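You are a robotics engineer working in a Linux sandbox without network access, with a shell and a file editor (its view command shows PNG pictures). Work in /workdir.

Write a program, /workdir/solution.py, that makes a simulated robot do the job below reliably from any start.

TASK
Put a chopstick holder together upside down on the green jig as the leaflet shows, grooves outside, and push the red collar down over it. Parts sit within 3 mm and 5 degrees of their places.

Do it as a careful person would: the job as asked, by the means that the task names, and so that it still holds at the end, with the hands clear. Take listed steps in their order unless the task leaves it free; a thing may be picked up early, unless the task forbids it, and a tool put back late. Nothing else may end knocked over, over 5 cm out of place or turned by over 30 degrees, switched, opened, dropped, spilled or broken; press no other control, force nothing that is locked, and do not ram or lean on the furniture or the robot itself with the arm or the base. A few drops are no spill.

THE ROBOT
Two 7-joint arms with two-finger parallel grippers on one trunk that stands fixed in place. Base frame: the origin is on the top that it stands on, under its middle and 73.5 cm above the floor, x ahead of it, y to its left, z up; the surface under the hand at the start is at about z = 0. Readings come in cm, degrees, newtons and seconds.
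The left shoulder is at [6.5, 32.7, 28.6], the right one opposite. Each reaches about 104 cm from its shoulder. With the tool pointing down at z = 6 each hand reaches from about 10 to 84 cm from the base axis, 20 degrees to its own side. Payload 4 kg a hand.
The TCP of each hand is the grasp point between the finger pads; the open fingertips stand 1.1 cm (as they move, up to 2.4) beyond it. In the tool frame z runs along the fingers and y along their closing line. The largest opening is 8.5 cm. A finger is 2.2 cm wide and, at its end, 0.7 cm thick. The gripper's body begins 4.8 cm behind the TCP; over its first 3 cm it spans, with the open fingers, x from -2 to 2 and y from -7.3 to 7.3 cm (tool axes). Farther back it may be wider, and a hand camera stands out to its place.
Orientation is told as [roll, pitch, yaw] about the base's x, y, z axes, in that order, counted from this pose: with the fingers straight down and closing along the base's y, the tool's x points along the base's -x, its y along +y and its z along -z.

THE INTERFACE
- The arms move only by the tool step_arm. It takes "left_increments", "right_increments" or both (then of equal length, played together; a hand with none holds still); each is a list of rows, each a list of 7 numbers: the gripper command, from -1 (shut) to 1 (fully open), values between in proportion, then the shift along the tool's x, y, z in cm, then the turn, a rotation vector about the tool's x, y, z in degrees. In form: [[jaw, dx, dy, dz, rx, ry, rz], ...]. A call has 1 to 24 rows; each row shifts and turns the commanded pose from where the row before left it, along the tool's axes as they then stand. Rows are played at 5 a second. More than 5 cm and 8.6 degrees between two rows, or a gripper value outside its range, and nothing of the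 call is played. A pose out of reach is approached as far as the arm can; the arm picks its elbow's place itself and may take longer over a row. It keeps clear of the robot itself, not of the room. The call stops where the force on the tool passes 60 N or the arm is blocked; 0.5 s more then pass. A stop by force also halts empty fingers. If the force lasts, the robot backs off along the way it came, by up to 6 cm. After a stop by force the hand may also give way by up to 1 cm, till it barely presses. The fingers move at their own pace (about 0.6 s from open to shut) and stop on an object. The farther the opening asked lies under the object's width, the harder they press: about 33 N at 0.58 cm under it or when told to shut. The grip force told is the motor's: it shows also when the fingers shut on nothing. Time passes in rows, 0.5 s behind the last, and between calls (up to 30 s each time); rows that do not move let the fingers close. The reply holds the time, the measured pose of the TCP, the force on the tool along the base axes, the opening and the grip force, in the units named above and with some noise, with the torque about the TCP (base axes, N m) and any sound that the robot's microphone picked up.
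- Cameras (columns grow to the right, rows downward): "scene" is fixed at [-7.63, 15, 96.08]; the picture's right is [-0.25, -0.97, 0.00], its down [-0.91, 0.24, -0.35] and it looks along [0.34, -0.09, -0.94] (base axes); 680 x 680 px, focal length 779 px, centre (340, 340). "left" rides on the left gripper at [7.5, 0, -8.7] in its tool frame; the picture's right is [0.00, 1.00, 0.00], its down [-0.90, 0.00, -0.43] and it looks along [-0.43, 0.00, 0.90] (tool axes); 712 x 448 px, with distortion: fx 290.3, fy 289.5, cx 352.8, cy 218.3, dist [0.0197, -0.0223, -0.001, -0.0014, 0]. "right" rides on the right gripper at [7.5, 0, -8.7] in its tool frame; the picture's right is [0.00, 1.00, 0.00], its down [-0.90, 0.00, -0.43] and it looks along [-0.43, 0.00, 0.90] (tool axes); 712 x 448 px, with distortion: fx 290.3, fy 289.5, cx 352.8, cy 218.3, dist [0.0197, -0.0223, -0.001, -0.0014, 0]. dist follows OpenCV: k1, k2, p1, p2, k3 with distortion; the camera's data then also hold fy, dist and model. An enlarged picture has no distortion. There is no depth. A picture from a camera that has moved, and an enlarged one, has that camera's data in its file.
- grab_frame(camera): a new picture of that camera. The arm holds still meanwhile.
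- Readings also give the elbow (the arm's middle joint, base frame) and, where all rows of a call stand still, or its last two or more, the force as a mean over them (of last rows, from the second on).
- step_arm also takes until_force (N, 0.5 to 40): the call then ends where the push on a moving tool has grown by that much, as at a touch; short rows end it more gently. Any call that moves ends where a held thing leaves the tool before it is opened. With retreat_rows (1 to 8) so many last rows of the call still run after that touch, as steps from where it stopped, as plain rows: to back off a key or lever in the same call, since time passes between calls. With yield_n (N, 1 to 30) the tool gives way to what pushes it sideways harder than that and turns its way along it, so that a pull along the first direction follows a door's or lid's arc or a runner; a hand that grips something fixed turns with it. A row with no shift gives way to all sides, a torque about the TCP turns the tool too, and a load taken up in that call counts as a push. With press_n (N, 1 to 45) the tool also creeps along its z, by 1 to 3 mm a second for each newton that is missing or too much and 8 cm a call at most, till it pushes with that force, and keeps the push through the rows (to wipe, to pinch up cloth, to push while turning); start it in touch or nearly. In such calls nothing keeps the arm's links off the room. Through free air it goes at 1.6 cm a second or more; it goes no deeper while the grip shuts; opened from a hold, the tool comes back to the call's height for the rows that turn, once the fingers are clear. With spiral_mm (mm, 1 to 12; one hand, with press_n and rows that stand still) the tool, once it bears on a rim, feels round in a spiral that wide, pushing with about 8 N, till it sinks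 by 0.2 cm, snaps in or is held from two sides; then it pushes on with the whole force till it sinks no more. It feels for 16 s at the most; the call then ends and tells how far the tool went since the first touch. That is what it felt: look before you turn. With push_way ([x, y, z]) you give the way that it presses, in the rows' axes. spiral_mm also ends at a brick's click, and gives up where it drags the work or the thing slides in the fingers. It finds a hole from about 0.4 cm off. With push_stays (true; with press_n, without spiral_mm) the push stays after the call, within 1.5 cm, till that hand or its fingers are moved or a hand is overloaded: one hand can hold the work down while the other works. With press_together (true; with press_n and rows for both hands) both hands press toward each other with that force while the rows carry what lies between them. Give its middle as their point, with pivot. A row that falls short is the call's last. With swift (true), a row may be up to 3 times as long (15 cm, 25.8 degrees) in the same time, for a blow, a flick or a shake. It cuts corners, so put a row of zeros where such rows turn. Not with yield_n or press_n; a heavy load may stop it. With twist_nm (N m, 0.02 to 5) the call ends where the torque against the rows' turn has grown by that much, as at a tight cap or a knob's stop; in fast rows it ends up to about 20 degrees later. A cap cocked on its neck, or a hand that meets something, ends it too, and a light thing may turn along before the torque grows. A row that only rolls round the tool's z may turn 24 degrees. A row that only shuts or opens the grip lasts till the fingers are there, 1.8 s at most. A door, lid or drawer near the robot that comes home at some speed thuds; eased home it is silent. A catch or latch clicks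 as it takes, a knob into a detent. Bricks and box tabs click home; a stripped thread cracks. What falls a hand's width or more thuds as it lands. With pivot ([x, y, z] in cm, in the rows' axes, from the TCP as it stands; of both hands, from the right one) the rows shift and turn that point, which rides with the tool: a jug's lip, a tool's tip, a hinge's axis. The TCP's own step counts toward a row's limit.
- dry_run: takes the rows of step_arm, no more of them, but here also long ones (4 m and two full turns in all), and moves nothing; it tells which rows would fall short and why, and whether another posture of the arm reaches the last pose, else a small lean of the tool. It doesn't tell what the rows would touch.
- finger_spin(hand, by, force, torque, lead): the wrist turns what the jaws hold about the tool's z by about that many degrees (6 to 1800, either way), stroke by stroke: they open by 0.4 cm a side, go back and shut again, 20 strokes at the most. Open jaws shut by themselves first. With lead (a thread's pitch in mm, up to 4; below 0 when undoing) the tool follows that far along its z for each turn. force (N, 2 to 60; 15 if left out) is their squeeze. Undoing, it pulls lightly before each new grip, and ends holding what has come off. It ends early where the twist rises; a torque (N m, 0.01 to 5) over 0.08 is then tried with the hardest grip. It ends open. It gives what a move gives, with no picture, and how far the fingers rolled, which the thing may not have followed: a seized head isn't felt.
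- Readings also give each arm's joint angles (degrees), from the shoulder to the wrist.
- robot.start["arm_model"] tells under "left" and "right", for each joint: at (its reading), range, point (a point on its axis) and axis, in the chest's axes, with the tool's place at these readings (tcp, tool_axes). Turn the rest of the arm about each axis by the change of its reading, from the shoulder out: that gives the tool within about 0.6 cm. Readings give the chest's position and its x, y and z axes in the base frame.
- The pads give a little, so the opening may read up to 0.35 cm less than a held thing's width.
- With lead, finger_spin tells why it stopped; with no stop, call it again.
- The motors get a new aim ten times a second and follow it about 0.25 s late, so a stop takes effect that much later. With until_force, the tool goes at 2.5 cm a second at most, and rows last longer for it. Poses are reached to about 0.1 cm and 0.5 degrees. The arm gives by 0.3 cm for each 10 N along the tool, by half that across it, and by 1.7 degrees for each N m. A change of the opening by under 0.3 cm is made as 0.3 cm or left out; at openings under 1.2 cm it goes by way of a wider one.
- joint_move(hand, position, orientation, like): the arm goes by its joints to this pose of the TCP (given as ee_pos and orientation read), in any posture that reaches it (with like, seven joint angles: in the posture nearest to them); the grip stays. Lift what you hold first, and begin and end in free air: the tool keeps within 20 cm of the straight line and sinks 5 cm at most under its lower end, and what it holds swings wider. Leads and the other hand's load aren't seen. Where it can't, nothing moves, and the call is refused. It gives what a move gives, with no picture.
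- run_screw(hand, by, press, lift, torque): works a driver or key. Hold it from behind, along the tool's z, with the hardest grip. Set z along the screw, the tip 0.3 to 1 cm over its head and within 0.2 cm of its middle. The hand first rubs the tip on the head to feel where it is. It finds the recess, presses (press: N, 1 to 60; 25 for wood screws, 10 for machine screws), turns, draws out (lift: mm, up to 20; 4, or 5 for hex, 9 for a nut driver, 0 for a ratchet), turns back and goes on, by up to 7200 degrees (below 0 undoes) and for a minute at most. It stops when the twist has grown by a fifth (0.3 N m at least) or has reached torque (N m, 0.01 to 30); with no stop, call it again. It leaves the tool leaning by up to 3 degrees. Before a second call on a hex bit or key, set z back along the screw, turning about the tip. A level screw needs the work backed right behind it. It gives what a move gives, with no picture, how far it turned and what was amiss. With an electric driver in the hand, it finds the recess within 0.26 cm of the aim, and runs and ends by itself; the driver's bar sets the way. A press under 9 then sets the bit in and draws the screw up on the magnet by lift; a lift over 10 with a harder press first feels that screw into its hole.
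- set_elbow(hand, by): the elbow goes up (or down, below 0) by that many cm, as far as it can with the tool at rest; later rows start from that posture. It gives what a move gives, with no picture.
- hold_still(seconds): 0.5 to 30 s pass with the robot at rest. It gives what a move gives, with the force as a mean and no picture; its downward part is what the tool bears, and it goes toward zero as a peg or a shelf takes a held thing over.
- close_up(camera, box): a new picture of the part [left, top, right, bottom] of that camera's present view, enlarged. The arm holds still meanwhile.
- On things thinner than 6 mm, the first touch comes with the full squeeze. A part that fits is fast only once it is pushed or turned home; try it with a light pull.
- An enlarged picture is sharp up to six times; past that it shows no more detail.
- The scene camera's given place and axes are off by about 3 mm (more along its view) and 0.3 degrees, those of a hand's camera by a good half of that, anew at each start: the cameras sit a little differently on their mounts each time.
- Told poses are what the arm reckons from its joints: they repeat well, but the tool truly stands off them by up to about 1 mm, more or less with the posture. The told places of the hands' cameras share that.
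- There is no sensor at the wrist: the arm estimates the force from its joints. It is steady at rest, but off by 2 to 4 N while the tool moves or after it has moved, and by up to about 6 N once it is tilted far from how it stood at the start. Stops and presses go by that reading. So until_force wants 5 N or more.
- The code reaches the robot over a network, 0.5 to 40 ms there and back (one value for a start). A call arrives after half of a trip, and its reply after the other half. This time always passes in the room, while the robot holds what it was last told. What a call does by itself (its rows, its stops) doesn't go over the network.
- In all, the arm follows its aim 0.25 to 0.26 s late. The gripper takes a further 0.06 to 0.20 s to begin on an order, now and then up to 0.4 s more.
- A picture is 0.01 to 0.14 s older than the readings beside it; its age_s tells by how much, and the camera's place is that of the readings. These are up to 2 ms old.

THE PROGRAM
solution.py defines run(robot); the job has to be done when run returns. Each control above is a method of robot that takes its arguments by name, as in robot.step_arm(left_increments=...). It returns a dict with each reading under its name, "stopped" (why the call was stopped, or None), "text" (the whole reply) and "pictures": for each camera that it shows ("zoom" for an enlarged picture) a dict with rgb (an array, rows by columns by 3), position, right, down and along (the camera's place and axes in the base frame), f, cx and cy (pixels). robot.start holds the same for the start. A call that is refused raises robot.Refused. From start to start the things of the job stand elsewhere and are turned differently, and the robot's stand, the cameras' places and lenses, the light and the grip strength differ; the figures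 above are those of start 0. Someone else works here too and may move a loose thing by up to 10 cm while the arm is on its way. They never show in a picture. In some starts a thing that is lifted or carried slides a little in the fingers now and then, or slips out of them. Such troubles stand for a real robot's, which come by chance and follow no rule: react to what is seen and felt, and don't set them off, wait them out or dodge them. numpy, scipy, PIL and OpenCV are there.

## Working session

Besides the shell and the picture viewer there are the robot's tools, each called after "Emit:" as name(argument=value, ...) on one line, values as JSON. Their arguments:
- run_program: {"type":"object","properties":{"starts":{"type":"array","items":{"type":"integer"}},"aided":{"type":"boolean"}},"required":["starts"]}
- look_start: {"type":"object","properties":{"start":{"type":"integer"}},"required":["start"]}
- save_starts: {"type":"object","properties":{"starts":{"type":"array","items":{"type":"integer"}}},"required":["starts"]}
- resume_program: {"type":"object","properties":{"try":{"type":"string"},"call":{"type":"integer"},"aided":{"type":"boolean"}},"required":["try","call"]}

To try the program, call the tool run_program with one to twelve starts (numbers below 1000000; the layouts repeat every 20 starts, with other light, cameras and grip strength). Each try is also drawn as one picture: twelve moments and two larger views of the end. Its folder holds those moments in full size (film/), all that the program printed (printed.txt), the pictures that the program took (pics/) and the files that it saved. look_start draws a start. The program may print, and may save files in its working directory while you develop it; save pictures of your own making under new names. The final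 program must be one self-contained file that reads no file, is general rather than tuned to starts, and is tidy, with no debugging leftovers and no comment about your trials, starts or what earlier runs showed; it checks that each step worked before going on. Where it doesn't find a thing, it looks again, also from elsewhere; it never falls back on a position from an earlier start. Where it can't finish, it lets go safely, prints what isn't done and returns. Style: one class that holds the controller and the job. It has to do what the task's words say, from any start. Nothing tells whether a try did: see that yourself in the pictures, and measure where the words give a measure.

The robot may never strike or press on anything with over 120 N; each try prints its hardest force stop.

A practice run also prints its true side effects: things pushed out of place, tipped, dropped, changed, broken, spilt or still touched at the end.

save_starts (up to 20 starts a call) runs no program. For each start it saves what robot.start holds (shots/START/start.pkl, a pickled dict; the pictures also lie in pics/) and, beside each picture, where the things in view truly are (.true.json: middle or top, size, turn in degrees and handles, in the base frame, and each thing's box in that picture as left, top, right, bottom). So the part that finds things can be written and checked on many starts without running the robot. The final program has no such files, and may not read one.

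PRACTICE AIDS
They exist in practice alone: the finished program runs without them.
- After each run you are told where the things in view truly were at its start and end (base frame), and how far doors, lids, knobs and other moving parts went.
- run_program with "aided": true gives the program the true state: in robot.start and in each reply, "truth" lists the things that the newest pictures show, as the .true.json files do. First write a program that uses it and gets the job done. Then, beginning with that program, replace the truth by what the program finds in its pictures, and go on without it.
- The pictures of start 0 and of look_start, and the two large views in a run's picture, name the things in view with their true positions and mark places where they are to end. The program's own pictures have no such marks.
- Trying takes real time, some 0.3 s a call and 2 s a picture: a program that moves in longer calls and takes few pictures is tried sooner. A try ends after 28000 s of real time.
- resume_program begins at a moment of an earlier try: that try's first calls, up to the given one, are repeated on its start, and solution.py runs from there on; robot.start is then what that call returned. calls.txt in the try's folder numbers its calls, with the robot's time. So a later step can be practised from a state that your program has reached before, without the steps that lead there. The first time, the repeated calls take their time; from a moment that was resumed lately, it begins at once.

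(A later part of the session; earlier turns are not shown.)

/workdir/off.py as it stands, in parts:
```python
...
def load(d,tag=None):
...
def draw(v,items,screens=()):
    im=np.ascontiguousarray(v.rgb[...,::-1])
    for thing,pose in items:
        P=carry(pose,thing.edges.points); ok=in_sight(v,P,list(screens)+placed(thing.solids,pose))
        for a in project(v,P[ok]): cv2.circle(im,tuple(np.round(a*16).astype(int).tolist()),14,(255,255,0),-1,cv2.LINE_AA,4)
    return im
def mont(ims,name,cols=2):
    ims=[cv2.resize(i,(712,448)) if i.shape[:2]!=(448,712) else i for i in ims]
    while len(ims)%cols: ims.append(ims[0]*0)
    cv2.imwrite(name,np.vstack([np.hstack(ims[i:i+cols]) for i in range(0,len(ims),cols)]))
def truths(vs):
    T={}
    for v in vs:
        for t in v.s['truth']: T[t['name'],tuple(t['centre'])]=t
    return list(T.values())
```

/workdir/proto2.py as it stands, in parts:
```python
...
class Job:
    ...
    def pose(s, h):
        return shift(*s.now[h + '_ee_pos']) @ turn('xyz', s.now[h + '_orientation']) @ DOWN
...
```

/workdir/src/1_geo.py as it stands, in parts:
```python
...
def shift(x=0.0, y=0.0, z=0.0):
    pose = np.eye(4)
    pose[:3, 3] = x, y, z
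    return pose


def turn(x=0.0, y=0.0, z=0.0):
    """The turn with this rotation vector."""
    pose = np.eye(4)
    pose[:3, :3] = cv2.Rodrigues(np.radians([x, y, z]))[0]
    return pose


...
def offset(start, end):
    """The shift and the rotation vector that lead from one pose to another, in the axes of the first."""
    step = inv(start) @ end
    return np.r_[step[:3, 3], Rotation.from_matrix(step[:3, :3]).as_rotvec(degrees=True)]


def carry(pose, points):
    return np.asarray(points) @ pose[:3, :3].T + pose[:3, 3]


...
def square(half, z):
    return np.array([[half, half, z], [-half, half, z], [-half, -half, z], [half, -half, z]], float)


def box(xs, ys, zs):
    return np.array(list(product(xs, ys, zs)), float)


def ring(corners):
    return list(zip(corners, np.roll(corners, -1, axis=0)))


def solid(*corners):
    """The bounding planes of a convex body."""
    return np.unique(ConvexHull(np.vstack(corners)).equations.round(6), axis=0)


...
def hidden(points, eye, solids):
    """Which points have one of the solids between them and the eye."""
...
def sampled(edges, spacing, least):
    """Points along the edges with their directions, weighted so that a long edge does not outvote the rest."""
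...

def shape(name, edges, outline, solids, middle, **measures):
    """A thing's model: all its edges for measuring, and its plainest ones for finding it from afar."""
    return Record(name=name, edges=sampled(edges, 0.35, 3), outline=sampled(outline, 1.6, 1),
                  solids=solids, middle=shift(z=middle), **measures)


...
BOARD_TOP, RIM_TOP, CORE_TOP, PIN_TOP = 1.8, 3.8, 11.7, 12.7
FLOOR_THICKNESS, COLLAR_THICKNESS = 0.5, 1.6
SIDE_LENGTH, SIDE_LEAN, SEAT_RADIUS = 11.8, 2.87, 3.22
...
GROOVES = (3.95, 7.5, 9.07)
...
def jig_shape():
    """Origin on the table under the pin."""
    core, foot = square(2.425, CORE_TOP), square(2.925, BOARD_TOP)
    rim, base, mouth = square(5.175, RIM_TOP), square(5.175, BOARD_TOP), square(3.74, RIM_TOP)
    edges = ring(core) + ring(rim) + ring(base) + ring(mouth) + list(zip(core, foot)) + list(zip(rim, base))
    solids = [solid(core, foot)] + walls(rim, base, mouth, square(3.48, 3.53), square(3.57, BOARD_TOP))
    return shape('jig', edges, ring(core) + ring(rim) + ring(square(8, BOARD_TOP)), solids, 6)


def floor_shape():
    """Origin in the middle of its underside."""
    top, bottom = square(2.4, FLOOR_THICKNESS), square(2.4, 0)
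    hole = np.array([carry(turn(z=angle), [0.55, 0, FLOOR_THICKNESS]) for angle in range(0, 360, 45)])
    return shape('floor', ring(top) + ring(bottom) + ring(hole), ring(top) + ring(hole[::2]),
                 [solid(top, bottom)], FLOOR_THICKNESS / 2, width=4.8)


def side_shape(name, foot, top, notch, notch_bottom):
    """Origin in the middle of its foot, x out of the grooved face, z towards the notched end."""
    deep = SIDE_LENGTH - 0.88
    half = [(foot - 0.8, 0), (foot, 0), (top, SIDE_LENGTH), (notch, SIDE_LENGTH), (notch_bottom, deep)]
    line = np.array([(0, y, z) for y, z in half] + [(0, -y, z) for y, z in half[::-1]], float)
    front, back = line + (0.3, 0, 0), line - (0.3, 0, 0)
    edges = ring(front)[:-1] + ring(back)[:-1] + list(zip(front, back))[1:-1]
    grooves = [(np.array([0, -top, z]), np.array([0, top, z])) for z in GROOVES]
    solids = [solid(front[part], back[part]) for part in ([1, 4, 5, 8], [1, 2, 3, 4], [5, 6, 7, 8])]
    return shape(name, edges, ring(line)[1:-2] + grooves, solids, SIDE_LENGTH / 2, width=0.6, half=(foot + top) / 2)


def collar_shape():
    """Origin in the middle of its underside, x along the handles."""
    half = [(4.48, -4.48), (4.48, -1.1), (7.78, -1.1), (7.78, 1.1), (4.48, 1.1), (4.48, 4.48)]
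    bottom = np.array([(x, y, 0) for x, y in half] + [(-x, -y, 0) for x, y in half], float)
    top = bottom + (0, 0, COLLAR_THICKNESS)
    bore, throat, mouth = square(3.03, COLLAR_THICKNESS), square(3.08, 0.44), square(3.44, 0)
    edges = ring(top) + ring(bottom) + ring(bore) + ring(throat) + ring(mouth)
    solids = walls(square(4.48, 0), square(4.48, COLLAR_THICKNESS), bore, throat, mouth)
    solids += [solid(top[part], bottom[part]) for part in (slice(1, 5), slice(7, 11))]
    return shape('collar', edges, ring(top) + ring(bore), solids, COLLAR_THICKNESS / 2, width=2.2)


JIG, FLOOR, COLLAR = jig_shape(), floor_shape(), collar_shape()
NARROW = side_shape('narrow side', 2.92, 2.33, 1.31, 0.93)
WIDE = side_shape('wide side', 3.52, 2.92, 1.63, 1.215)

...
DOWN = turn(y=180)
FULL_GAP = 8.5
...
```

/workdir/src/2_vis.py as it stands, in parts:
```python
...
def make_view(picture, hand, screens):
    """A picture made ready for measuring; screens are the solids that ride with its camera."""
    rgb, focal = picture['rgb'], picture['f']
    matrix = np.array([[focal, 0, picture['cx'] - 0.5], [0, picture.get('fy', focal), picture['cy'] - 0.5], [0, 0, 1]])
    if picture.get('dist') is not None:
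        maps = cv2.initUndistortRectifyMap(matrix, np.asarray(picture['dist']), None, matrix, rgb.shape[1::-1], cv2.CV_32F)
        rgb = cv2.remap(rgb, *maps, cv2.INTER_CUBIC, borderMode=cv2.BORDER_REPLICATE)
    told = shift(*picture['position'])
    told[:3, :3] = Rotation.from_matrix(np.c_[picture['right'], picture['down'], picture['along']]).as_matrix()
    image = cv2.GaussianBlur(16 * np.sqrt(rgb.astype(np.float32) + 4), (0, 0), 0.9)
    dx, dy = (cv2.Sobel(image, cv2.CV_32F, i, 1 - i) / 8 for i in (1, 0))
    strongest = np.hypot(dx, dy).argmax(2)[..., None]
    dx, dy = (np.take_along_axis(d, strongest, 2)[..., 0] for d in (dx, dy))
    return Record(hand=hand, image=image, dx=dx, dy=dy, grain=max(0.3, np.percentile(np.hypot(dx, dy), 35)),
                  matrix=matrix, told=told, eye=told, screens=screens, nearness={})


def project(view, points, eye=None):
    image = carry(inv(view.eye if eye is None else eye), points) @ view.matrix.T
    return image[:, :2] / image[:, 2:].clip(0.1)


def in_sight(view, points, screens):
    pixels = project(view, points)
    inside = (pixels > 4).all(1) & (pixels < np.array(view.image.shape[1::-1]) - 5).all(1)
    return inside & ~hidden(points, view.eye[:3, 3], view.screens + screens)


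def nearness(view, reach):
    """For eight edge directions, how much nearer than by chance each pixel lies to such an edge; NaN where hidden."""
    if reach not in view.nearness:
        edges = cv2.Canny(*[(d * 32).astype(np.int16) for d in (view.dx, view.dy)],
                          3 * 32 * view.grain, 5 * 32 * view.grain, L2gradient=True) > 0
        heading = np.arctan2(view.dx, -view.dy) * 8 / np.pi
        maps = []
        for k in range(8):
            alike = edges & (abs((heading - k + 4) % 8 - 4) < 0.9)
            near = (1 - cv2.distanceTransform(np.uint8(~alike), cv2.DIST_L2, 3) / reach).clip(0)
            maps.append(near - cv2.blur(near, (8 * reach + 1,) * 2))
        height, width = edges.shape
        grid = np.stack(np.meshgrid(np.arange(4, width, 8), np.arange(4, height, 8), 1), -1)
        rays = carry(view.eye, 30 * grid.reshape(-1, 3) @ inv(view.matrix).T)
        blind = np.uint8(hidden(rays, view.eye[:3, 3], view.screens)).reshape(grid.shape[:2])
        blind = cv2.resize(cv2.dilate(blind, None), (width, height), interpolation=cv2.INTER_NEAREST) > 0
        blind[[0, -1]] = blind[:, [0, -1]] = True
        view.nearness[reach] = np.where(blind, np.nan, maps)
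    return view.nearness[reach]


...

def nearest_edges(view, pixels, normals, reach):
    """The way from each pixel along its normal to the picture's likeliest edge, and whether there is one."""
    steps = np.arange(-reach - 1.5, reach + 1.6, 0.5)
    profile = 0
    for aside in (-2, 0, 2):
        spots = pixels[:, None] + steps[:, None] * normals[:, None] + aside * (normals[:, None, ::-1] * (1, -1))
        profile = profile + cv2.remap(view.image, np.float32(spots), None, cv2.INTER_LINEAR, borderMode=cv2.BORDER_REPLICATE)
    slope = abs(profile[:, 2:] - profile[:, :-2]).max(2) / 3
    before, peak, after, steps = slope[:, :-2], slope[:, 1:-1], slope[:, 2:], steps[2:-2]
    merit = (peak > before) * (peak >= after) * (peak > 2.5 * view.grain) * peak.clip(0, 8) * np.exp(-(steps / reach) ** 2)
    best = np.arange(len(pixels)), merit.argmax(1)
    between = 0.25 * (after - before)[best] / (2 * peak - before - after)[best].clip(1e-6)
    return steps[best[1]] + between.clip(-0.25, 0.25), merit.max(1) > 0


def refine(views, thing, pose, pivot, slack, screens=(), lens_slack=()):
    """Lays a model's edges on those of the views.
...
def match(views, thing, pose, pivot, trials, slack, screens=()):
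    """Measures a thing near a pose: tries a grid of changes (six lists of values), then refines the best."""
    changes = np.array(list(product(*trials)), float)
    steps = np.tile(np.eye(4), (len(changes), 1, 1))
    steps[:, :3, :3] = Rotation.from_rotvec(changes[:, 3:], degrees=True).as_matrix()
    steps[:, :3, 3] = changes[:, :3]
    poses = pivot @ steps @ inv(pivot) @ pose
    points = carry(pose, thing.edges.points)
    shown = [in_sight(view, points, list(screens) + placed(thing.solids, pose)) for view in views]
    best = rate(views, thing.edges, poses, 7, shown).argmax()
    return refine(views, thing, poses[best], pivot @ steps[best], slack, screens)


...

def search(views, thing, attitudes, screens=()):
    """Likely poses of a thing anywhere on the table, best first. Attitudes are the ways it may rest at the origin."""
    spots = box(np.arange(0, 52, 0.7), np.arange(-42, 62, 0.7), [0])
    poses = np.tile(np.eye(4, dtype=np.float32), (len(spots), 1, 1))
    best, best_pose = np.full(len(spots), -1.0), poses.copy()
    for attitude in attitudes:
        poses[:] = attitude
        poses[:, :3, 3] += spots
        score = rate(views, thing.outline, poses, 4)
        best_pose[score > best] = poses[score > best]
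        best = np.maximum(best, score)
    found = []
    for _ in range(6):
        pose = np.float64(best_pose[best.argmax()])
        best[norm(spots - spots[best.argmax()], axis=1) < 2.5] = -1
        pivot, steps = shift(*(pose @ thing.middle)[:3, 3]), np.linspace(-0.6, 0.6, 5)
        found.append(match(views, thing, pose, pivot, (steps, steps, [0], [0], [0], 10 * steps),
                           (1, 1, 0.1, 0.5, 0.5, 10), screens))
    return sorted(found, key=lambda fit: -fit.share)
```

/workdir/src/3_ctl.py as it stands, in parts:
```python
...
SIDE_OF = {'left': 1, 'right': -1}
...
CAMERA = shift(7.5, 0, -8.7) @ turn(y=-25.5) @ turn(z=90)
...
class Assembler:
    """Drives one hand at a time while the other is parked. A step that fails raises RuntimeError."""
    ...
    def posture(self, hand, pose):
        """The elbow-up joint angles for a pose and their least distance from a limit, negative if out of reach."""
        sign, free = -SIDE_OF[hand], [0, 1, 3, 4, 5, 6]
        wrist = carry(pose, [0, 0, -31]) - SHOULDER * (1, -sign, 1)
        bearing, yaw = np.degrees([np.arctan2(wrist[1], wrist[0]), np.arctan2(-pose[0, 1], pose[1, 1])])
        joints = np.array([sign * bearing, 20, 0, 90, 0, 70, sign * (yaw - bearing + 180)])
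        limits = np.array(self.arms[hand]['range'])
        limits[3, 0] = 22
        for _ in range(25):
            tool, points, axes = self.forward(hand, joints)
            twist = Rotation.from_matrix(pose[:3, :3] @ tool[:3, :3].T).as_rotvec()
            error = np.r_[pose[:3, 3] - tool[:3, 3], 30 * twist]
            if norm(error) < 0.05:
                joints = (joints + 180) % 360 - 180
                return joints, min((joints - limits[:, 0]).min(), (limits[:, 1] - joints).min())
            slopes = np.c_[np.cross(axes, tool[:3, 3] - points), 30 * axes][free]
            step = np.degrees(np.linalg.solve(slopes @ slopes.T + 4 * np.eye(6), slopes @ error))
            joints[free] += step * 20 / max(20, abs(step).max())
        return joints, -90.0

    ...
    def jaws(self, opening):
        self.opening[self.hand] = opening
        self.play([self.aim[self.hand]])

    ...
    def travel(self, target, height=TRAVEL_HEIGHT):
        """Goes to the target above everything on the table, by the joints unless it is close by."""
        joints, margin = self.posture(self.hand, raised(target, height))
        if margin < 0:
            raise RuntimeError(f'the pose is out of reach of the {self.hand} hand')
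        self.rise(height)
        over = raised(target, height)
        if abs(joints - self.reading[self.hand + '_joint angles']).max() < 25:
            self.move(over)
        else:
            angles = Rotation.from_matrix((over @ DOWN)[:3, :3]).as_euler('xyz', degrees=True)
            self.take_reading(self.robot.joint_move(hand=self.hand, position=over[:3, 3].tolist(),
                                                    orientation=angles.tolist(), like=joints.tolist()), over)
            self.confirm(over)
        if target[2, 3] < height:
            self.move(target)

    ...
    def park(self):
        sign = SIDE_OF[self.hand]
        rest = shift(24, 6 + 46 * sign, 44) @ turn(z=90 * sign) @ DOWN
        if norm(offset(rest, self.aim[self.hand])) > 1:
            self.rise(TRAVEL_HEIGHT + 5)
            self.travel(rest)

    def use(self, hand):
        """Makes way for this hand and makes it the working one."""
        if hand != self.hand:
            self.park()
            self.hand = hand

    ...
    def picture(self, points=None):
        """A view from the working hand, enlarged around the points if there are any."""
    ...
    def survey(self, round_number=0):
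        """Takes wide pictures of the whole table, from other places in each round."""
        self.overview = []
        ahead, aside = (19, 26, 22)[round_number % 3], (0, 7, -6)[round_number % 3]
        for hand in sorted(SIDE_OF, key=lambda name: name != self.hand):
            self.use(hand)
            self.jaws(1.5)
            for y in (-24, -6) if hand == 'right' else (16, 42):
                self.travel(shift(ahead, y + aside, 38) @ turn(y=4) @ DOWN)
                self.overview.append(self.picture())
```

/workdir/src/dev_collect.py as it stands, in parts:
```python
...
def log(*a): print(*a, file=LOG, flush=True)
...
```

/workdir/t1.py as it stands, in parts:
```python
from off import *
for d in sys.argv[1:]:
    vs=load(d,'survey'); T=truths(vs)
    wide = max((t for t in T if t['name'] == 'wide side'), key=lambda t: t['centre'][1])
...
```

```bash
cd /workdir && cat > t3.py <<'EOF'
from off import *
ims=[]
for d in [f'009_start2{i}' for i in range(10)]:
    vs=load(d,'survey'); T=truths(vs); res={}
    wide = max((t for t in T if t['name'] == 'wide side'), key=lambda t: t['centre'][1]); jig=np.array([wide['centre'][0]-4,wide['centre'][1]-17,0])
    for k,v in enumerate(vs):
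        L=np.log(cv2.GaussianBlur(v.image,(0,0),1))*2; ch=np.dstack([L[...,0]-L[...,1],L[...,1]-L[...,2],L[...,1]]); tab=np.median(ch[40:240,180:530].reshape(-1,3),0); ch-=tab
        def add(n,P):
            ok=in_sight(v,P,[]); p=np.int32(project(v,P[ok])+.5); res.setdefault(n,[]).extend(ch[p[:,1],p[:,0]])
        for t in T:
            c=np.array(t['centre'])
            if 'side' in t['name']: add(t['name'][:4],c+box([-.3],[-1,0,1],[0,1,3,4]))
            if 'floor' in t['name']: add('floor',c+box([-1,1],[-1,1],[.2]))
            if 'collar' in t['name']: add('collar',carry(shift(*c)@turn(z=t['yaw']),box([-6,-4,4,6],[0],[.8])))
        add('jig',jig+box([-4.4,4.4],[-4,0,4],[3.8])); add('board',jig+box([-6.5],[-4,0,4],[1.8]))
        if k==2 and d[-1] in '0158': ims.append(np.uint8(np.dstack([(ch[...,0]+ch[...,1])*400]*3).clip(0,255)))
    print(d[-2:],' '.join(f'{n}{np.median(x,0)}' for n,x in sorted(res.items())))
mont(ims,'v/a.png')
EOF
python3 t3.py
```

```text
20 board[0.06 0.22 0.23] collar[ 0.58  0.08 -0.31] floor[-0.01  0.09  0.56] jig[-0.32  0.07 -0.01] narr[0.05 0.15 0.29] wide[ 0.28  0.45 -0.13]
21 board[0.09 0.23 0.14] collar[ 0.63  0.12 -0.42] floor[0.02 0.1  0.52] jig[-0.33  0.07 -0.1 ] narr[0.04 0.14 0.25] wide[ 0.26  0.4  -0.11]
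22 board[0.09 0.21 0.16] collar[ 0.6   0.09 -0.33] floor[0.02 0.09 0.66] jig[-0.32  0.07 -0.31] narr[0.05 0.16 0.34] wide[ 0.27  0.41 -0.03]
23 board[0.07 0.22 0.21] collar[ 0.65  0.14 -0.39] floor[0.02 0.1  0.55] jig[-0.34  0.07 -0.01] narr[0.04 0.14 0.37] wide[ 0.27  0.42 -0.08]
24 board[0.08 0.22 0.16] collar[ 0.67  0.16 -0.37] floor[0.02 0.11 0.56] jig[-0.33  0.07 -0.24] narr[0.03 0.13 0.38] wide[ 0.26  0.41 -0.08]
25 board[0.08 0.21 0.19] collar[ 0.58  0.1  -0.17] floor[-0.03  0.09  0.51] jig[-0.31  0.07 -0.09] narr[0.09 0.19 0.15] wide[ 0.31  0.45 -0.24]
26 board[0.1  0.22 0.05] collar[ 0.67  0.15 -0.48] floor[0.03 0.11 0.43] jig[-0.31  0.07 -0.21] narr[0.11 0.21 0.04] wide[ 0.32  0.47 -0.41]
27 board[0.08 0.22 0.1 ] collar[ 0.62  0.12 -0.35] floor[-0.    0.09  0.43] jig[-0.32  0.08 -0.14] narr[0.05 0.14 0.18] wide[ 0.27  0.43 -0.19]
28 board[0.1  0.23 0.18] collar[ 0.67  0.18 -0.41] floor[0.03 0.13 0.57] jig[-0.34  0.08 -0.07] narr[0.05 0.15 0.31] wide[ 0.26  0.42 -0.15]
29 board[0.09 0.22 0.14] collar[ 0.58  0.07 -0.3 ] floor[0.03 0.12 0.51] jig[-0.32  0.06 -0.12] narr[0.07 0.17 0.12] wide[ 0.29  0.43 -0.28]
```

View /workdir/v/a.png

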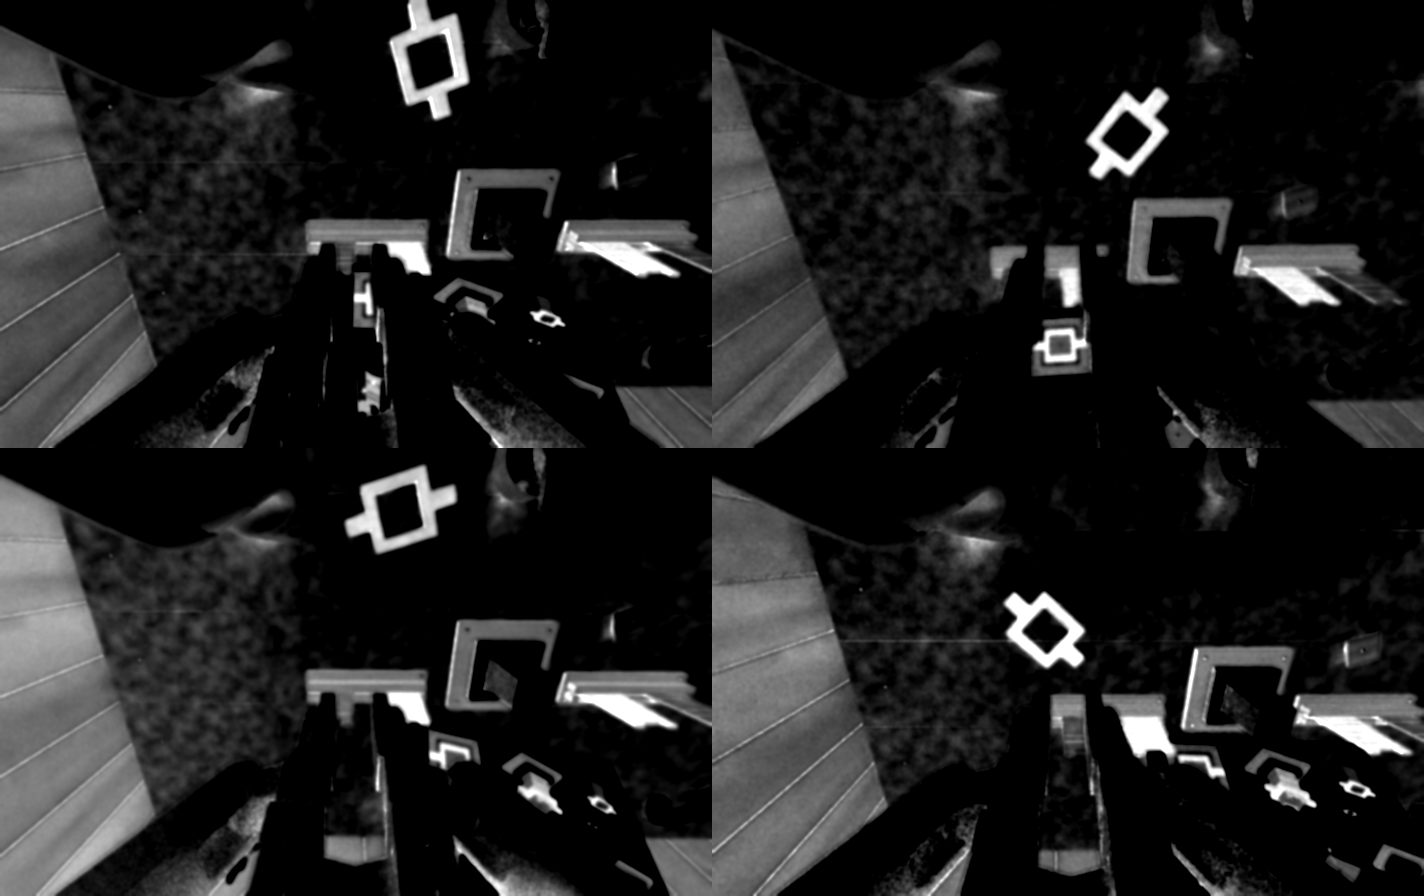

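```bash
cd /workdir && python3 - <<'EOF'
import re
g=open('src/1_geo.py').read()
g=g.replace('''def shape(name, edges, outline, solids, middle, **measures):
    """A thing's model: all its edges for measuring, and its plainest ones for finding it from afar."""
    return Record(name=name, edges=sampled(edges, 0.35, 3), outline=sampled(outline, 1.6, 1),
                  solids=solids, middle=shift(z=middle), **measures)
''','''def shape(name, edges, outline, faces, tint, solids, middle, **measures):
    """A thing's model: all its edges for measuring; its plainest edges, lines on its faces and its tint for finding it.

    The tint is log(red / green) and log(green / blue), less those of the table.
    """
    return Record(name=name, edges=sampled(edges, 0.35, 3), outline=sampled(outline, 1.4, 1), faces=sampled(faces, 3.5, 1),
                  tint=np.array(tint), solids=solids, middle=shift(z=middle), **measures)
''')
g=g.replace('''    return shape('jig', edges, ring(core) + ring(rim) + ring(square(8, BOARD_TOP)), solids, 6)''',
'''    return shape('jig', edges, ring(core) + ring(rim) + ring(square(8, BOARD_TOP)), ring(square(4.4, RIM_TOP)),
                 (-0.32, 0.07), solids, 6)''')
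g=g.replace('''ring(top) + ring(hole[::2]),
                 [solid(top, bottom)]''','''ring(top) + ring(hole[::2]), ring(square(1.4, 0.5)),
                 (0.03, 0.13), [solid(top, bottom)]''')
g=g.replace("def side_shape(name, foot, top, notch, notch_bottom):","def side_shape(name, foot, top, notch, notch_bottom, tint):")
g=g.replace('''    grooves = [(np.array([0, -top, z]), np.array([0, top, z])) for z in GROOVES]
''','''    faces = [box([0], [y], (3.5, 10.5)) for y in (0.9 - top, 0, top - 0.9)]
''')
g=g.replace('''    return shape(name, edges, ring(line)[1:-2] + grooves, solids, SIDE_LENGTH / 2, width=0.6, half=(foot + top) / 2)''',
'''    return shape(name, edges, ring(front)[1:-2] + ring(back)[1:-2], faces, tint, solids, SIDE_LENGTH / 2,
                 width=0.6, half=(foot + top) / 2)''')
g=g.replace('''    return shape('collar', edges, ring(top) + ring(bore), solids, COLLAR_THICKNESS / 2, width=2.2)''',
'''    faces = ring(square(3.75, COLLAR_THICKNESS)) + [box((4.5 * sign, 7.5 * sign), [0], [COLLAR_THICKNESS]) for sign in (1, -1)]
    return shape('collar', edges, ring(top) + ring(bore), faces, (0.63, 0.12), solids, COLLAR_THICKNESS / 2, width=2.2)''')
g=g.replace("1.31, 0.93)","1.31, 0.93, (0.06, 0.17))").replace("1.63, 1.215)","1.63, 1.215, (0.28, 0.43))")
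open('src/1_geo.py','w').write(g)
v=open('src/2_vis.py').read()
a=v.index('def nearness'); b=v.index('def nearest_edges')
v=v[:a]+'''def blind_spots(view):
    """The pixels that show the camera's own hand, and the picture's border."""
    height, width = view.dx.shape
    grid = np.stack(np.meshgrid(np.arange(2, width, 4), np.arange(2, height, 4), 1), -1)
    rays = carry(view.eye, 30 * grid.reshape(-1, 3) @ inv(view.matrix).T)
    blind = np.uint8(hidden(rays, view.eye[:3, 3], view.screens)).reshape(grid.shape[:2])
    blind = cv2.resize(blind, (width, height), interpolation=cv2.INTER_NEAREST) > 0
    blind[[0, -1]] = blind[:, [0, -1]] = True
    return blind


def nearness(view, reach):
    """For eight edge directions, how much nearer than by chance each pixel lies to such an edge."""
    if reach not in view.nearness:
        edges = cv2.Canny(*[(d * 32).astype(np.int16) for d in (view.dx, view.dy)],
                          2.5 * 32 * view.grain, 4 * 32 * view.grain, L2gradient=True) > 0
        heading = np.arctan2(view.dx, -view.dy) * 8 / np.pi
        maps = []
        for k in range(8):
            alike = edges & (abs((heading - k + 4) % 8 - 4) < 0.9)
            near = (1 - cv2.distanceTransform(np.uint8(~alike), cv2.DIST_L2, 3) / reach).clip(0)
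            maps.append(near - cv2.blur(near, (8 * reach + 1,) * 2))
        view.nearness[reach] = np.where(view.blind, np.nan, maps)
    return view.nearness[reach]


def likeness(view, tint):
    """How like a tint each pixel of a wide view is, in the same form as nearness."""
    chroma = -2 * np.diff(np.log(cv2.GaussianBlur(view.image, (0, 0), 1).clip(1)))
    chroma -= np.median(chroma[:200, 150:-150], axis=(0, 1))
    like = np.exp(-(norm(chroma - tint, axis=2) / (0.05 + 0.35 * norm(tint))) ** 2)
    return np.broadcast_to(np.where(view.blind, np.nan, np.float32(like)), (8, *like.shape))


def rate(views, charts, marks, poses, shown=None):
    """The mean of each view's chart under the marks of a model, for each of many poses."""
    total, count = np.zeros(len(poses)), np.zeros(len(poses))
    for i, (view, chart) in enumerate(zip(views, charts)):
        keep = slice(None) if shown is None else shown[i]
        points, directions = np.float32(marks.points[keep].T), np.float32(marks.directions[keep].T)
        weights, camera = np.float32(marks.weights[keep] ** 2), view.matrix @ inv(view.eye)[:3]
        for first in range(0, len(poses), 2000):
            batch = slice(first, first + 2000)
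            rows = np.float32(camera @ poses[batch]).transpose(1, 0, 2)
            x, y, z = rows[..., :3] @ points + rows[..., 3:]
            dx, dy, dz = rows[..., :3] @ directions
            x, y = x / z.clip(0.1), y / z.clip(0.1)
            heading = np.int32(np.arctan2(dy - y * dz, dx - x * dz) * np.float32(8 / np.pi) + 8.5) & 7
            row, column = np.int32(y + 0.5).clip(0, chart.shape[1] - 1), np.int32(x + 0.5).clip(0, chart.shape[2] - 1)
            value = chart[heading, row, column]
            total[batch] += np.nan_to_num(value) @ weights
            count[batch] += ~np.isnan(value) @ weights
    return total / (count + 0.1 * count.max() + 1e-9)


'''+v[b:]
v=v.replace('''    return Record(hand=hand, image=image, dx=dx, dy=dy, grain=max(0.3, np.percentile(np.hypot(dx, dy), 35)),
                  matrix=matrix, told=told, eye=told, screens=screens, nearness={})
''','''    view = Record(hand=hand, image=image, dx=dx, dy=dy, grain=max(0.3, np.percentile(np.hypot(dx, dy), 35)),
                  matrix=matrix, told=told, eye=told, screens=screens, nearness={})
    view.blind = blind_spots(view)
    return view
''')
v=v.replace("rate(views, thing.edges, poses, 7, shown)","rate(views, [nearness(view, 7) for view in views], thing.edges, poses, shown)")
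a=v.index('def search')
v=v[:a]+'''def search(views, thing, attitudes, screens=()):
    """Likely poses of a thing anywhere on the table, best first. Attitudes are the ways it may rest at the origin."""
    spots = box(np.arange(0, 54, 0.6), np.arange(-44, 64, 0.6), [0])
    tints, poses, scores = [likeness(view, thing.tint) for view in views], [], []
    for attitude in attitudes:
        spread = np.tile(attitude, (len(spots), 1, 1))
        spread[:, :3, 3] += spots
        colour = rate(views, tints, thing.faces, spread)
        likely = colour.argsort()[-1000:]
        poses.append(spread[likely])
        scores.append(colour[likely])
    poses = np.vstack(poses)
    scores = np.sqrt(np.concatenate(scores)) * rate(views, [nearness(view, 4) for view in views], thing.outline, poses)
    middles, found = (poses @ thing.middle)[:, :3, 3], []
    for _ in range(5):
        best = scores.argmax()
        scores[norm(middles - middles[best], axis=1) < 2] = -1
        steps = np.linspace(-0.3, 0.3, 3)
        fit = match(views, thing, poses[best], shift(*middles[best]), (steps, steps, [0], [0], [0], 15 * steps),
                    (1, 1, 0.1, 0.5, 0.5, 10), screens)
        fit.merit = fit.share * np.sqrt(rate(views, tints, thing.faces, fit.pose[None])[0])
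        found.append(fit)
    return sorted(found, key=lambda fit: -fit.merit)
'''
open('src/2_vis.py','w').write(v)
c=open('src/3_ctl.py').read()
c=c.replace("rest = shift(24, 6 + 46 * sign, 44)","rest = shift(27, 8 + 43 * sign, 44)")
a=c.index("        ahead, aside = (19")
c=c[:a]+'''        ahead, aside = (26, 32, 24)[round_number % 3], (0, 7, -6)[round_number % 3]
        for hand in sorted(SIDE_OF, key=lambda name: name != self.hand):
            self.use(hand)
            self.jaws(FULL_GAP)
            for y, pitch in zip(8 + SIDE_OF[hand] * np.array([8, 8, 32, 32]), (15, -12, -12, 15)):
                self.travel(shift(ahead, y + aside, 36) @ turn(y=pitch) @ DOWN)
                self.overview.append(self.picture())
'''
c=c.replace("if abs(joints - self.reading[self.hand + '_joint angles']).max() < 25:","if abs(joints - self.reading[self.hand + '_joint angles']).max() < 35:")
c=c.replace("        limits[3, 0] = 22\n","        limits[[1, 3], 0] = -22, 22\n")
open('src/3_ctl.py','w').write(c)
EOF
sed -i 's/out+=f. {f.share:.2f}./out+=f" {f.merit:.2f}"/' t1.py
(python3 t1.py 009_start2{1,2} > v/o1 &  python3 t1.py 009_start2{5,8} > v/o2; wait); cat v/o1 v/o2
python3 - <<'EOF'
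from off import *
class R: start=pickle.load(open('/workdir/shots/0/start.pkl','rb'))
j=Assembler(R)
for h in SIDE_OF:
  for ahead,aside in zip((26, 32, 24),(0, 7, -6)):
    print(h,[(np.round(q[:2]).tolist(),round(m)) for q,m in [j.posture(h,shift(ahead, y + aside, 36) @ turn(y=p) @ DOWN) for y,p in zip(8 + SIDE_OF[h] * np.array([8, 8, 32, 32]), (15, -12, -12, 15))]])
  s=SIDE_OF[h]; print(j.posture(h,shift(27, 8 + 43 * s, 44) @ turn(z=90 * s) @ DOWN))
EOF
```

```text
21 jig          3.2s  0.76*0.34 0.30      0.26      0.23      0.15     
21 floor        0.6s  0.79*0.31 0.37      0.31      0.26      0.11     
21 collar       1.9s  0.90*0.36 0.46      0.24      0.20      0.11     
21 narrow side  1.1s  0.64*0.26 0.44*0.44 0.41      0.27      0.25     
21 wide side    1.1s  0.60*0.22 0.59*0.57 0.36      0.34      0.31     
22 jig          3.3s  0.70*0.22 0.27      0.22      0.16      0.13     
22 floor        0.9s  0.79*0.18 0.40      0.29      0.26      0.21     
22 collar       2.5s  0.87*0.29 0.18      0.12      0.12      0.09     
22 narrow side  1.4s  0.53*0.18 0.52*0.48 0.30      0.25      0.24     
22 wide side    1.5s  0.60*0.27 0.53*0.21 0.30      0.25      0.22     
25 jig          3.2s  0.73*0.34 0.33      0.27      0.26      0.17     
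25 floor        0.8s  0.54*0.32 0.30      0.26      0.21      0.17     
25 collar       2.0s  0.74*0.36 0.23      0.17      0.16      0.16     
25 narrow side  1.2s  0.55*0.34 0.42      0.42*0.14 0.30      0.24     
25 wide side    1.5s  0.66*0.39 0.56*0.31 0.37      0.27      0.22     
28 jig          2.7s  0.79*0.31 0.35      0.34      0.29      0.21     
28 floor        0.7s  0.67*0.18 0.33      0.27      0.24      0.10     
28 collar       2.0s  0.88*0.38 0.15      0.14      0.11      0.11     
28 narrow side  1.2s  0.68*0.31 0.53*0.17 0.37      0.35      0.26     
28 wide side    1.2s  0.74*0.34 0.65*0.30 0.41      0.29      0.17     
left [([31.0, 2.0], 23), ([51.0, -13.0], 9), ([-28.0, -23.0], -1), ([-14.0, -3.0], 9)]
left [([16.0, 6.0], 11), ([27.0, -13.0], 9), ([-36.0, -10.0], 12), ([-23.0, 8.0], 17)]
left [([41.0, 5.0], 24), ([63.0, -7.0], 15), ([-6.0, -28.0], -6), ([-3.0, -7.0], -3)]
(array([-40.88,  -4.74,   0.  ,  86.67,   0.  ,  98.06, 130.88]), np.float64(17.264355183102396))
right [([49.0, 17.0], 23), ([67.0, 6.0], 28), ([33.0, -21.0], 1), ([18.0, -2.0], 12)]
right [([49.0, 30.0], 16), ([64.0, 18.0], 36), ([39.0, -8.0], 14), ([25.0, 9.0], 20)]
right [([46.0, 9.0], 24), ([67.0, -2.0], 20), ([14.0, -28.0], -6), ([6.0, -7.0], 1)]
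(array([ -5.81, -13.56,   0.  ,  93.57,   0.  ,  99.98,  95.81]), np.float64(8.439264168031343))
```

```bash
cd /workdir && python3 - <<'EOF'
c=open('src/3_ctl.py').read()
c=c.replace("(26, 32, 24)[round_number % 3], (0, 7, -6)[round_number % 3]","(28, 33, 30)[round_number % 3], (0, 7, -7)[round_number % 3]").replace("(15, -12, -12, 15)","(20, -8, -8, 20)")
open('src/3_ctl.py','w').write(c)
EOF
cat > t4.py <<'EOF'
from off import *
for d in sys.argv[1:]:
    vs=load(d,'jig'); T=truths(load(d,'survey'))
    wide = max((t for t in T if t['name'] == 'wide side'), key=lambda t: t['centre'][1]); true=shift(wide['centre'][0]-4,wide['centre'][1]-17,0)
    for h in SIDE_OF:
        V=[v for v in vs if v.hand==h]; t0=time.time()
        P=true@shift(.3,-.3,0)@turn(z=1)
        s=np.linspace(-.6,.6,7)
        f=match(V,JIG,P,P,(s,s,[0],[0],[0],[-2,0,2]),(1,1,.3,.2,.2,3))
        f1=f
        for k in range(2):
            f=refine(V,JIG,f.pose,f.pose,(1,1,.03,.1,.1,3),lens_slack=(.3,.3,.3,.3,.3,.3))
            for v in V: v.eye=v.eye@f.lens
        per=[refine([v],JIG,f.pose,f.pose,(1,1,1,.02,.02,3)) for v in V]
        print(d[-2:],h[0],len(V),f'{f1.share:.2f} {f.share:.2f}',offset(true,f.pose),'lens',offset(V[0].told,V[0].eye),'spread',np.abs([offset(f.pose,p.pose)[[0,1,2,5]] for p in per]).max(0),f'{time.time()-t0:.1f}s')
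EOF
(python3 t4.py 009_start2{0,1,2,3,4} > v/o1 &  python3 t4.py 009_start2{5,6,7,8,9} > v/o2; wait); cat v/o1 v/o2
```

```text
20 l 4 0.43 0.84 [-0.   -0.13  0.34 -0.02 -0.04  0.02] lens [-0.02 -0.13 -0.19 -0.08 -0.02 -0.08] spread [0.01 0.08 0.06 0.05] 1.8s
20 r 4 0.37 0.95 [ 0.09 -0.05  0.22  0.05 -0.12 -0.08] lens [-0.12  0.07 -0.22  0.06  0.09  0.1 ] spread [0.02 0.02 0.02 0.05] 1.9s
21 l 4 0.46 0.68 [ 0.11 -0.06  0.12 -0.03 -0.26  0.03] lens [ 0.01  0.09  0.1  -0.02 -0.08  0.02] spread [0.03 0.08 0.07 0.06] 1.6s
21 r 4 0.28 0.96 [ 0.05 -0.01  0.09 -0.05 -0.09  0.08] lens [ 0.11  0.02 -0.1   0.02  0.03  0.03] spread [0.   0.01 0.02 0.03] 1.4s
22 l 4 0.41 0.97 [ 0.14  0.02  0.23 -0.04 -0.1  -0.04] lens [-0.05 -0.04  0.22 -0.03  0.02  0.02] spread [0.01 0.02 0.03 0.02] 1.7s
22 r 4 0.52 0.54 [-0.16  0.18  0.14  0.12  0.12 -0.01] lens [-0.03  0.04  0.03  0.1   0.1   0.06] spread [0.05 0.04 0.32 0.04] 1.2s
23 l 4 0.47 0.97 [ 0.08  0.06  0.41  0.01  0.02 -0.1 ] lens [ 0.    0.13  0.08 -0.12 -0.03  0.05] spread [0.01 0.01 0.04 0.03] 1.9s
23 r 4 0.30 0.98 [-0.05  0.05  0.17  0.01  0.01  0.02] lens [-0.09 -0.1   0.23 -0.09 -0.07  0.  ] spread [0.   0.   0.04 0.04] 1.6s
24 l 4 0.35 0.53 [ 0.21 -0.16 -0.05  0.1   0.12  0.1 ] lens [-0.08  0.02 -0.01  0.13  0.06  0.04] spread [0.13 0.08 0.14 0.18] 1.5s
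24 r 4 0.92 0.94 [ 0.   -0.03  0.26 -0.05 -0.08  0.1 ] lens [ 0.   -0.   -0.03 -0.01 -0.04  0.05] spread [0.02 0.01 0.03 0.03] 1.1s
25 l 4 0.36 0.44 [-0.1  -0.26  0.16 -0.14  0.01  0.  ] lens [ 0.11  0.   -0.06  0.   -0.1  -0.06] spread [0.02 0.04 0.17 0.47] 1.7s
25 r 4 0.39 0.96 [ 0.05 -0.1   0.39 -0.08 -0.13 -0.13] lens [-0.04  0.14 -0.46  0.17 -0.08  0.  ] spread [0.01 0.02 0.03 0.05] 2.2s
26 l 4 0.27 0.97 [-0.12  0.03 -0.28 -0.05  0.12 -0.07] lens [ 0.18 -0.01  0.32  0.12 -0.07 -0.03] spread [0.02 0.01 0.04 0.02] 2.1s
26 r 4 0.40 0.93 [-0.03  0.01  0.15  0.09  0.02  0.2 ] lens [-0.12 -0.05  0.15  0.13 -0.08  0.04] spread [0.02 0.02 0.08 0.02] 2.1s
27 l 4 0.67 0.95 [-0.2  -0.02  0.26  0.05  0.21 -0.06] lens [ 0.04 -0.03 -0.02 -0.06 -0.17  0.01] spread [0.01 0.04 0.05 0.04] 1.1s
27 r 4 0.60 0.98 [-0.04  0.04 -0.08  0.08  0.07  0.23] lens [-0.04  0.08  0.11  0.1   0.08  0.01] spread [0.02 0.   0.04 0.03] 1.6s
28 l 4 0.31 0.99 [ 0.07 -0.01  0.2   0.04  0.01  0.02] lens [ 0.04 -0.11 -0.44 -0.1   0.06  0.03] spread [0.01 0.   0.01 0.03] 1.5s
28 r 4 0.40 0.98 [ 0.16  0.17  0.19  0.15 -0.18  0.18] lens [-0.13 -0.13 -0.02 -0.26  0.03  0.1 ] spread [0.02 0.01 0.03 0.02] 1.7s
29 l 4 0.43 0.52 [-0.06  0.03  0.22  0.05  0.17  0.03] lens [ 0.04 -0.01 -0.01  0.02 -0.04  0.01] spread [0.01 0.02 0.03 0.06] 1.1s
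29 r 4 0.72 0.99 [ 0.01 -0.05  0.   -0.11 -0.01  0.1 ] lens [0.02 0.03 0.08 0.12 0.01 0.05] spread [0.01 0.01 0.02 0.02] 0.9s
```

```bash
cd /workdir && cat >> src/2_vis.py <<'EOF'


def calibrate(views, jig, screens=()):
    """Measures the jig and the camera's true mount together, from views all round it."""
    steps = np.linspace(-0.75, 0.75, 7)
    singles = [match([view], JIG, jig, jig, (steps, steps, (-0.3, 0, 0.3), [0], [0], (-2, 0, 2)),
                     (1, 1, 1, 0.1, 0.1, 3), screens).pose for view in views]
    equations = np.vstack([np.c_[-view.eye[:3, :3], np.eye(3, 2)] for view in views])
    *mount, x, y = np.linalg.lstsq(equations, np.concatenate([pose[:3, 3] for pose in singles]), rcond=None)[0]
    jig = shift(x, y) @ turn(z=np.median([offset(np.eye(4), pose)[5] for pose in singles]))
    for view in views:
        view.eye = view.eye @ shift(*mount)
    fit = refine(views, JIG, jig, jig, (1, 1, 0.02, 0.1, 0.1, 3), screens, lens_slack=np.full(6, 0.3))
    fit.lens = inv(views[0].told) @ views[0].eye @ fit.lens
    return fit
EOF
cat > t4.py <<'EOF'
from off import *
for d in sys.argv[1:]:
    vs=load(d,'jig'); T=truths(load(d,'survey'))
    wide = max((t for t in T if t['name'] == 'wide side'), key=lambda t: t['centre'][1]); true=shift(wide['centre'][0]-4,wide['centre'][1]-17,0)
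    for h in SIDE_OF:
        V=[v for v in vs if v.hand==h]; t0=time.time()
        P=true@shift(.3,-.3,0)@turn(z=1)
        f=calibrate(V,P)
        for v in V: v.eye=v.told@f.lens
        per=[refine([v],JIG,f.pose,f.pose,(1,1,1,.02,.02,3)) for v in V]
        print(d[-2:],h[0],len(V),f'{f.share:.2f}',offset(true,f.pose),'lens',offset(V[0].told,V[0].eye),'spread',np.abs([offset(f.pose,p.pose)[[0,1,2,5]] for p in per]).max(0),f'{time.time()-t0:.1f}s')
EOF
(python3 t4.py 009_start2{0,1,2,3,4} > v/o1 &  python3 t4.py 009_start2{5,6,7,8,9} > v/o2; wait); cat v/o1 v/o2
```

```text
20 l 4 0.85 [-0.   -0.13 -0.   -0.02 -0.03 -0.01] lens [-0.02 -0.27  0.12 -0.07 -0.03 -0.05] spread [0.01 0.09 0.06 0.05] 1.8s
20 r 4 0.95 [ 0.09 -0.06  0.    0.03 -0.09 -0.04] lens [-0.12 -0.02 -0.02  0.06  0.1   0.07] spread [0.02 0.02 0.02 0.06] 1.4s
21 l 4 0.69 [ 0.1  -0.06  0.    0.02 -0.18  0.09] lens [ 0.01  0.02  0.2  -0.06 -0.06 -0.01] spread [0.03 0.08 0.05 0.04] 1.0s
21 r 4 0.96 [ 0.05 -0.01 -0.   -0.04 -0.05  0.08] lens [ 0.11 -0.02 -0.02  0.02  0.02  0.03] spread [0.01 0.01 0.02 0.03] 1.1s
22 l 4 0.97 [ 0.13  0.02  0.   -0.03 -0.08 -0.03] lens [-0.05 -0.13  0.43 -0.03  0.02  0.01] spread [0.01 0.02 0.03 0.02] 0.8s
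22 r 4 0.97 [-0.01  0.06  0.    0.01 -0.04 -0.02] lens [-0.09  0.03  0.19 -0.01 -0.05 -0.  ] spread [0.02 0.   0.03 0.01] 1.1s
23 l 4 0.97 [ 0.08  0.06  0.    0.01  0.02 -0.07] lens [-0.   -0.04  0.45 -0.11 -0.02  0.02] spread [0.01 0.01 0.04 0.03] 1.6s
23 r 4 0.98 [-0.05  0.05  0.    0.01 -0.01  0.05] lens [-0.09 -0.17  0.38 -0.08 -0.06 -0.02] spread [0.   0.   0.04 0.04] 0.9s
24 l 4 0.99 [ 0.02  0.05  0.   -0.   -0.01  0.13] lens [ 0.21 -0.18 -0.16  0.08 -0.07 -0.02] spread [0.01 0.01 0.01 0.03] 1.7s
24 r 4 0.95 [ 0.   -0.02  0.   -0.04 -0.05  0.14] lens [-0.   -0.12  0.2  -0.02 -0.03  0.02] spread [0.02 0.01 0.03 0.03] 1.5s
25 l 4 0.98 [-0.11  0.03 -0.   -0.    0.03 -0.04] lens [ 0.31 -0.05  0.09  0.06  0.04  0.02] spread [0.   0.02 0.03 0.02] 1.6s
25 r 4 0.96 [ 0.04 -0.1  -0.   -0.06 -0.11 -0.11] lens [-0.05 -0.03 -0.11  0.16 -0.06 -0.02] spread [0.01 0.02 0.02 0.04] 1.1s
26 l 4 0.97 [-0.12  0.04 -0.   -0.03  0.11 -0.08] lens [ 0.18  0.11  0.07  0.11 -0.07 -0.02] spread [0.02 0.01 0.05 0.01] 1.2s
26 r 4 0.93 [-0.03  0.01  0.    0.07  0.03  0.24] lens [-0.12 -0.12  0.28  0.11 -0.06  0.  ] spread [0.02 0.02 0.06 0.04] 1.1s
27 l 4 0.93 [-0.19 -0.02  0.    0.02  0.15 -0.02] lens [ 0.04 -0.15  0.22 -0.06 -0.15 -0.03] spread [0.01 0.04 0.07 0.05] 1.3s
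27 r 4 0.98 [-0.04  0.04 -0.    0.06  0.05  0.22] lens [-0.04  0.11  0.04  0.09  0.07  0.02] spread [0.02 0.   0.04 0.03] 1.2s
28 l 4 0.99 [ 0.07 -0.01 -0.    0.03 -0.    0.01] lens [ 0.04 -0.19 -0.27 -0.11  0.06  0.04] spread [0.01 0.   0.01 0.04] 1.2s
28 r 4 0.98 [ 0.15  0.16 -0.    0.12 -0.11  0.23] lens [-0.14 -0.2   0.16 -0.24  0.05  0.06] spread [0.02 0.01 0.03 0.02] 1.2s
29 l 4 0.97 [-0.05  0.03 -0.    0.04  0.11  0.08] lens [ 0.04  0.12  0.29 -0.01 -0.03 -0.01] spread [0.01 0.02 0.01 0.02] 0.8s
29 r 4 0.99 [ 0.01 -0.05  0.   -0.09 -0.    0.11] lens [0.02 0.03 0.08 0.11 0.02 0.03] spread [0.01 0.01 0.02 0.02] 0.8s
```

```bash
cd /workdir && cat > t5.py <<'EOF'
from off import *
for d,h in (('009_start20','left'),('009_start21','left')):
    vs=load(d,'jig'); T=truths(load(d,'survey'))
    wide = max((t for t in T if t['name'] == 'wide side'), key=lambda t: t['centre'][1]); true=shift(wide['centre'][0]-4,wide['centre'][1]-17,0)
    V=[v for v in vs if v.hand==h]
    f=calibrate(V,true)
    for v in V:
        v.eye=v.told@f.lens
        p=refine([v],JIG,f.pose,f.pose,(1,1,1,1,1,3)); print(d,p.share,offset(f.pose,p.pose),offset(v.s['tool']@CAMERA,v.told),v.s['p']['age_s'],v.s['tool'][:3,3],v.rgb.shape)
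mont([draw(v,[(JIG,f.pose)]) for v in V],'v/a.png')
EOF
python3 t5.py; tail -22 runs/009_start21/calls.txt | cut -c1-150
```

```text
009_start20 0.996415770609319 [ 0.02 -0.02 -0.05 -0.1  -0.05  0.01] [-0.09 -0.   -0.07 -0.07  0.03  0.06] 0.139 [33.5   0.95 20.98] (449, 712, 3)
009_start20 0.9834437086092715 [-0.    0.03  0.02  0.05 -0.06 -0.02] [ 0.02 -0.02 -0.11  0.05 -0.01  0.03] 0.119 [30.01  4.51 27.01] (449, 712, 3)
009_start20 0.974910394265233 [ 0.01 -0.01  0.03 -0.01 -0.04 -0.02] [ 0.07  0.03 -0.07  0.07  0.01  0.04] 0.135 [26.48  0.96 21.  ] (449, 712, 3)
009_start20 1.0 [-0.01  0.1   0.    0.07  0.06  0.04] [ 0.02  0.11 -0.04 -0.01  0.03  0.03] 0.131 [29.99 -2.49 26.96] (449, 712, 3)
009_start21 0.9732441471571907 [-0.02 -0.07  0.03 -0.29 -0.01 -0.03] [-0.    0.07 -0.04 -0.06  0.    0.01] 0.127 [38.51 -4.02 20.98] (449, 712, 3)
009_start21 0.9834437086092715 [ 0.03  0.06  0.   -0.01 -0.16 -0.05] [-0.02  0.02 -0.09  0.06 -0.04 -0.02] 0.119 [35.04 -0.5  27.  ] (449, 712, 3)
009_start21 0.9713261648745519 [-0.   -0.01  0.01 -0.02 -0.04 -0.03] [ 0.   -0.03 -0.07  0.06  0.03  0.01] 0.127 [31.55 -3.98 21.  ] (449, 712, 3)
009_start21 0.9867549668874173 [ 0.02  0.07  0.06 -0.02  0.11 -0.01] [ 0.05  0.03 -0.09  0.03  0.04 -0.08] 0.136 [34.95 -7.48 26.95] (449, 712, 3)
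19 64.2 s close_up
20 69.5 s joint_move
21 70.5 s step_arm
22 70.5 s close_up
23 71.5 s step_arm
24 77.1 s joint_move
25 77.1 s close_up
26 77.9 s step_arm
27 81.7 s joint_move
28 83.0 s step_arm
29 87.9 s joint_move
30 88.8 s step_arm
31 88.8 s close_up
32 89.8 s step_arm
33 95.0 s joint_move
34 95.1 s close_up
35 100.7 s joint_move
36 101.6 s step_arm
37 101.6 s close_up
38 102.6 s step_arm
39 107.7 s joint_move
40 107.7 s close_up
```

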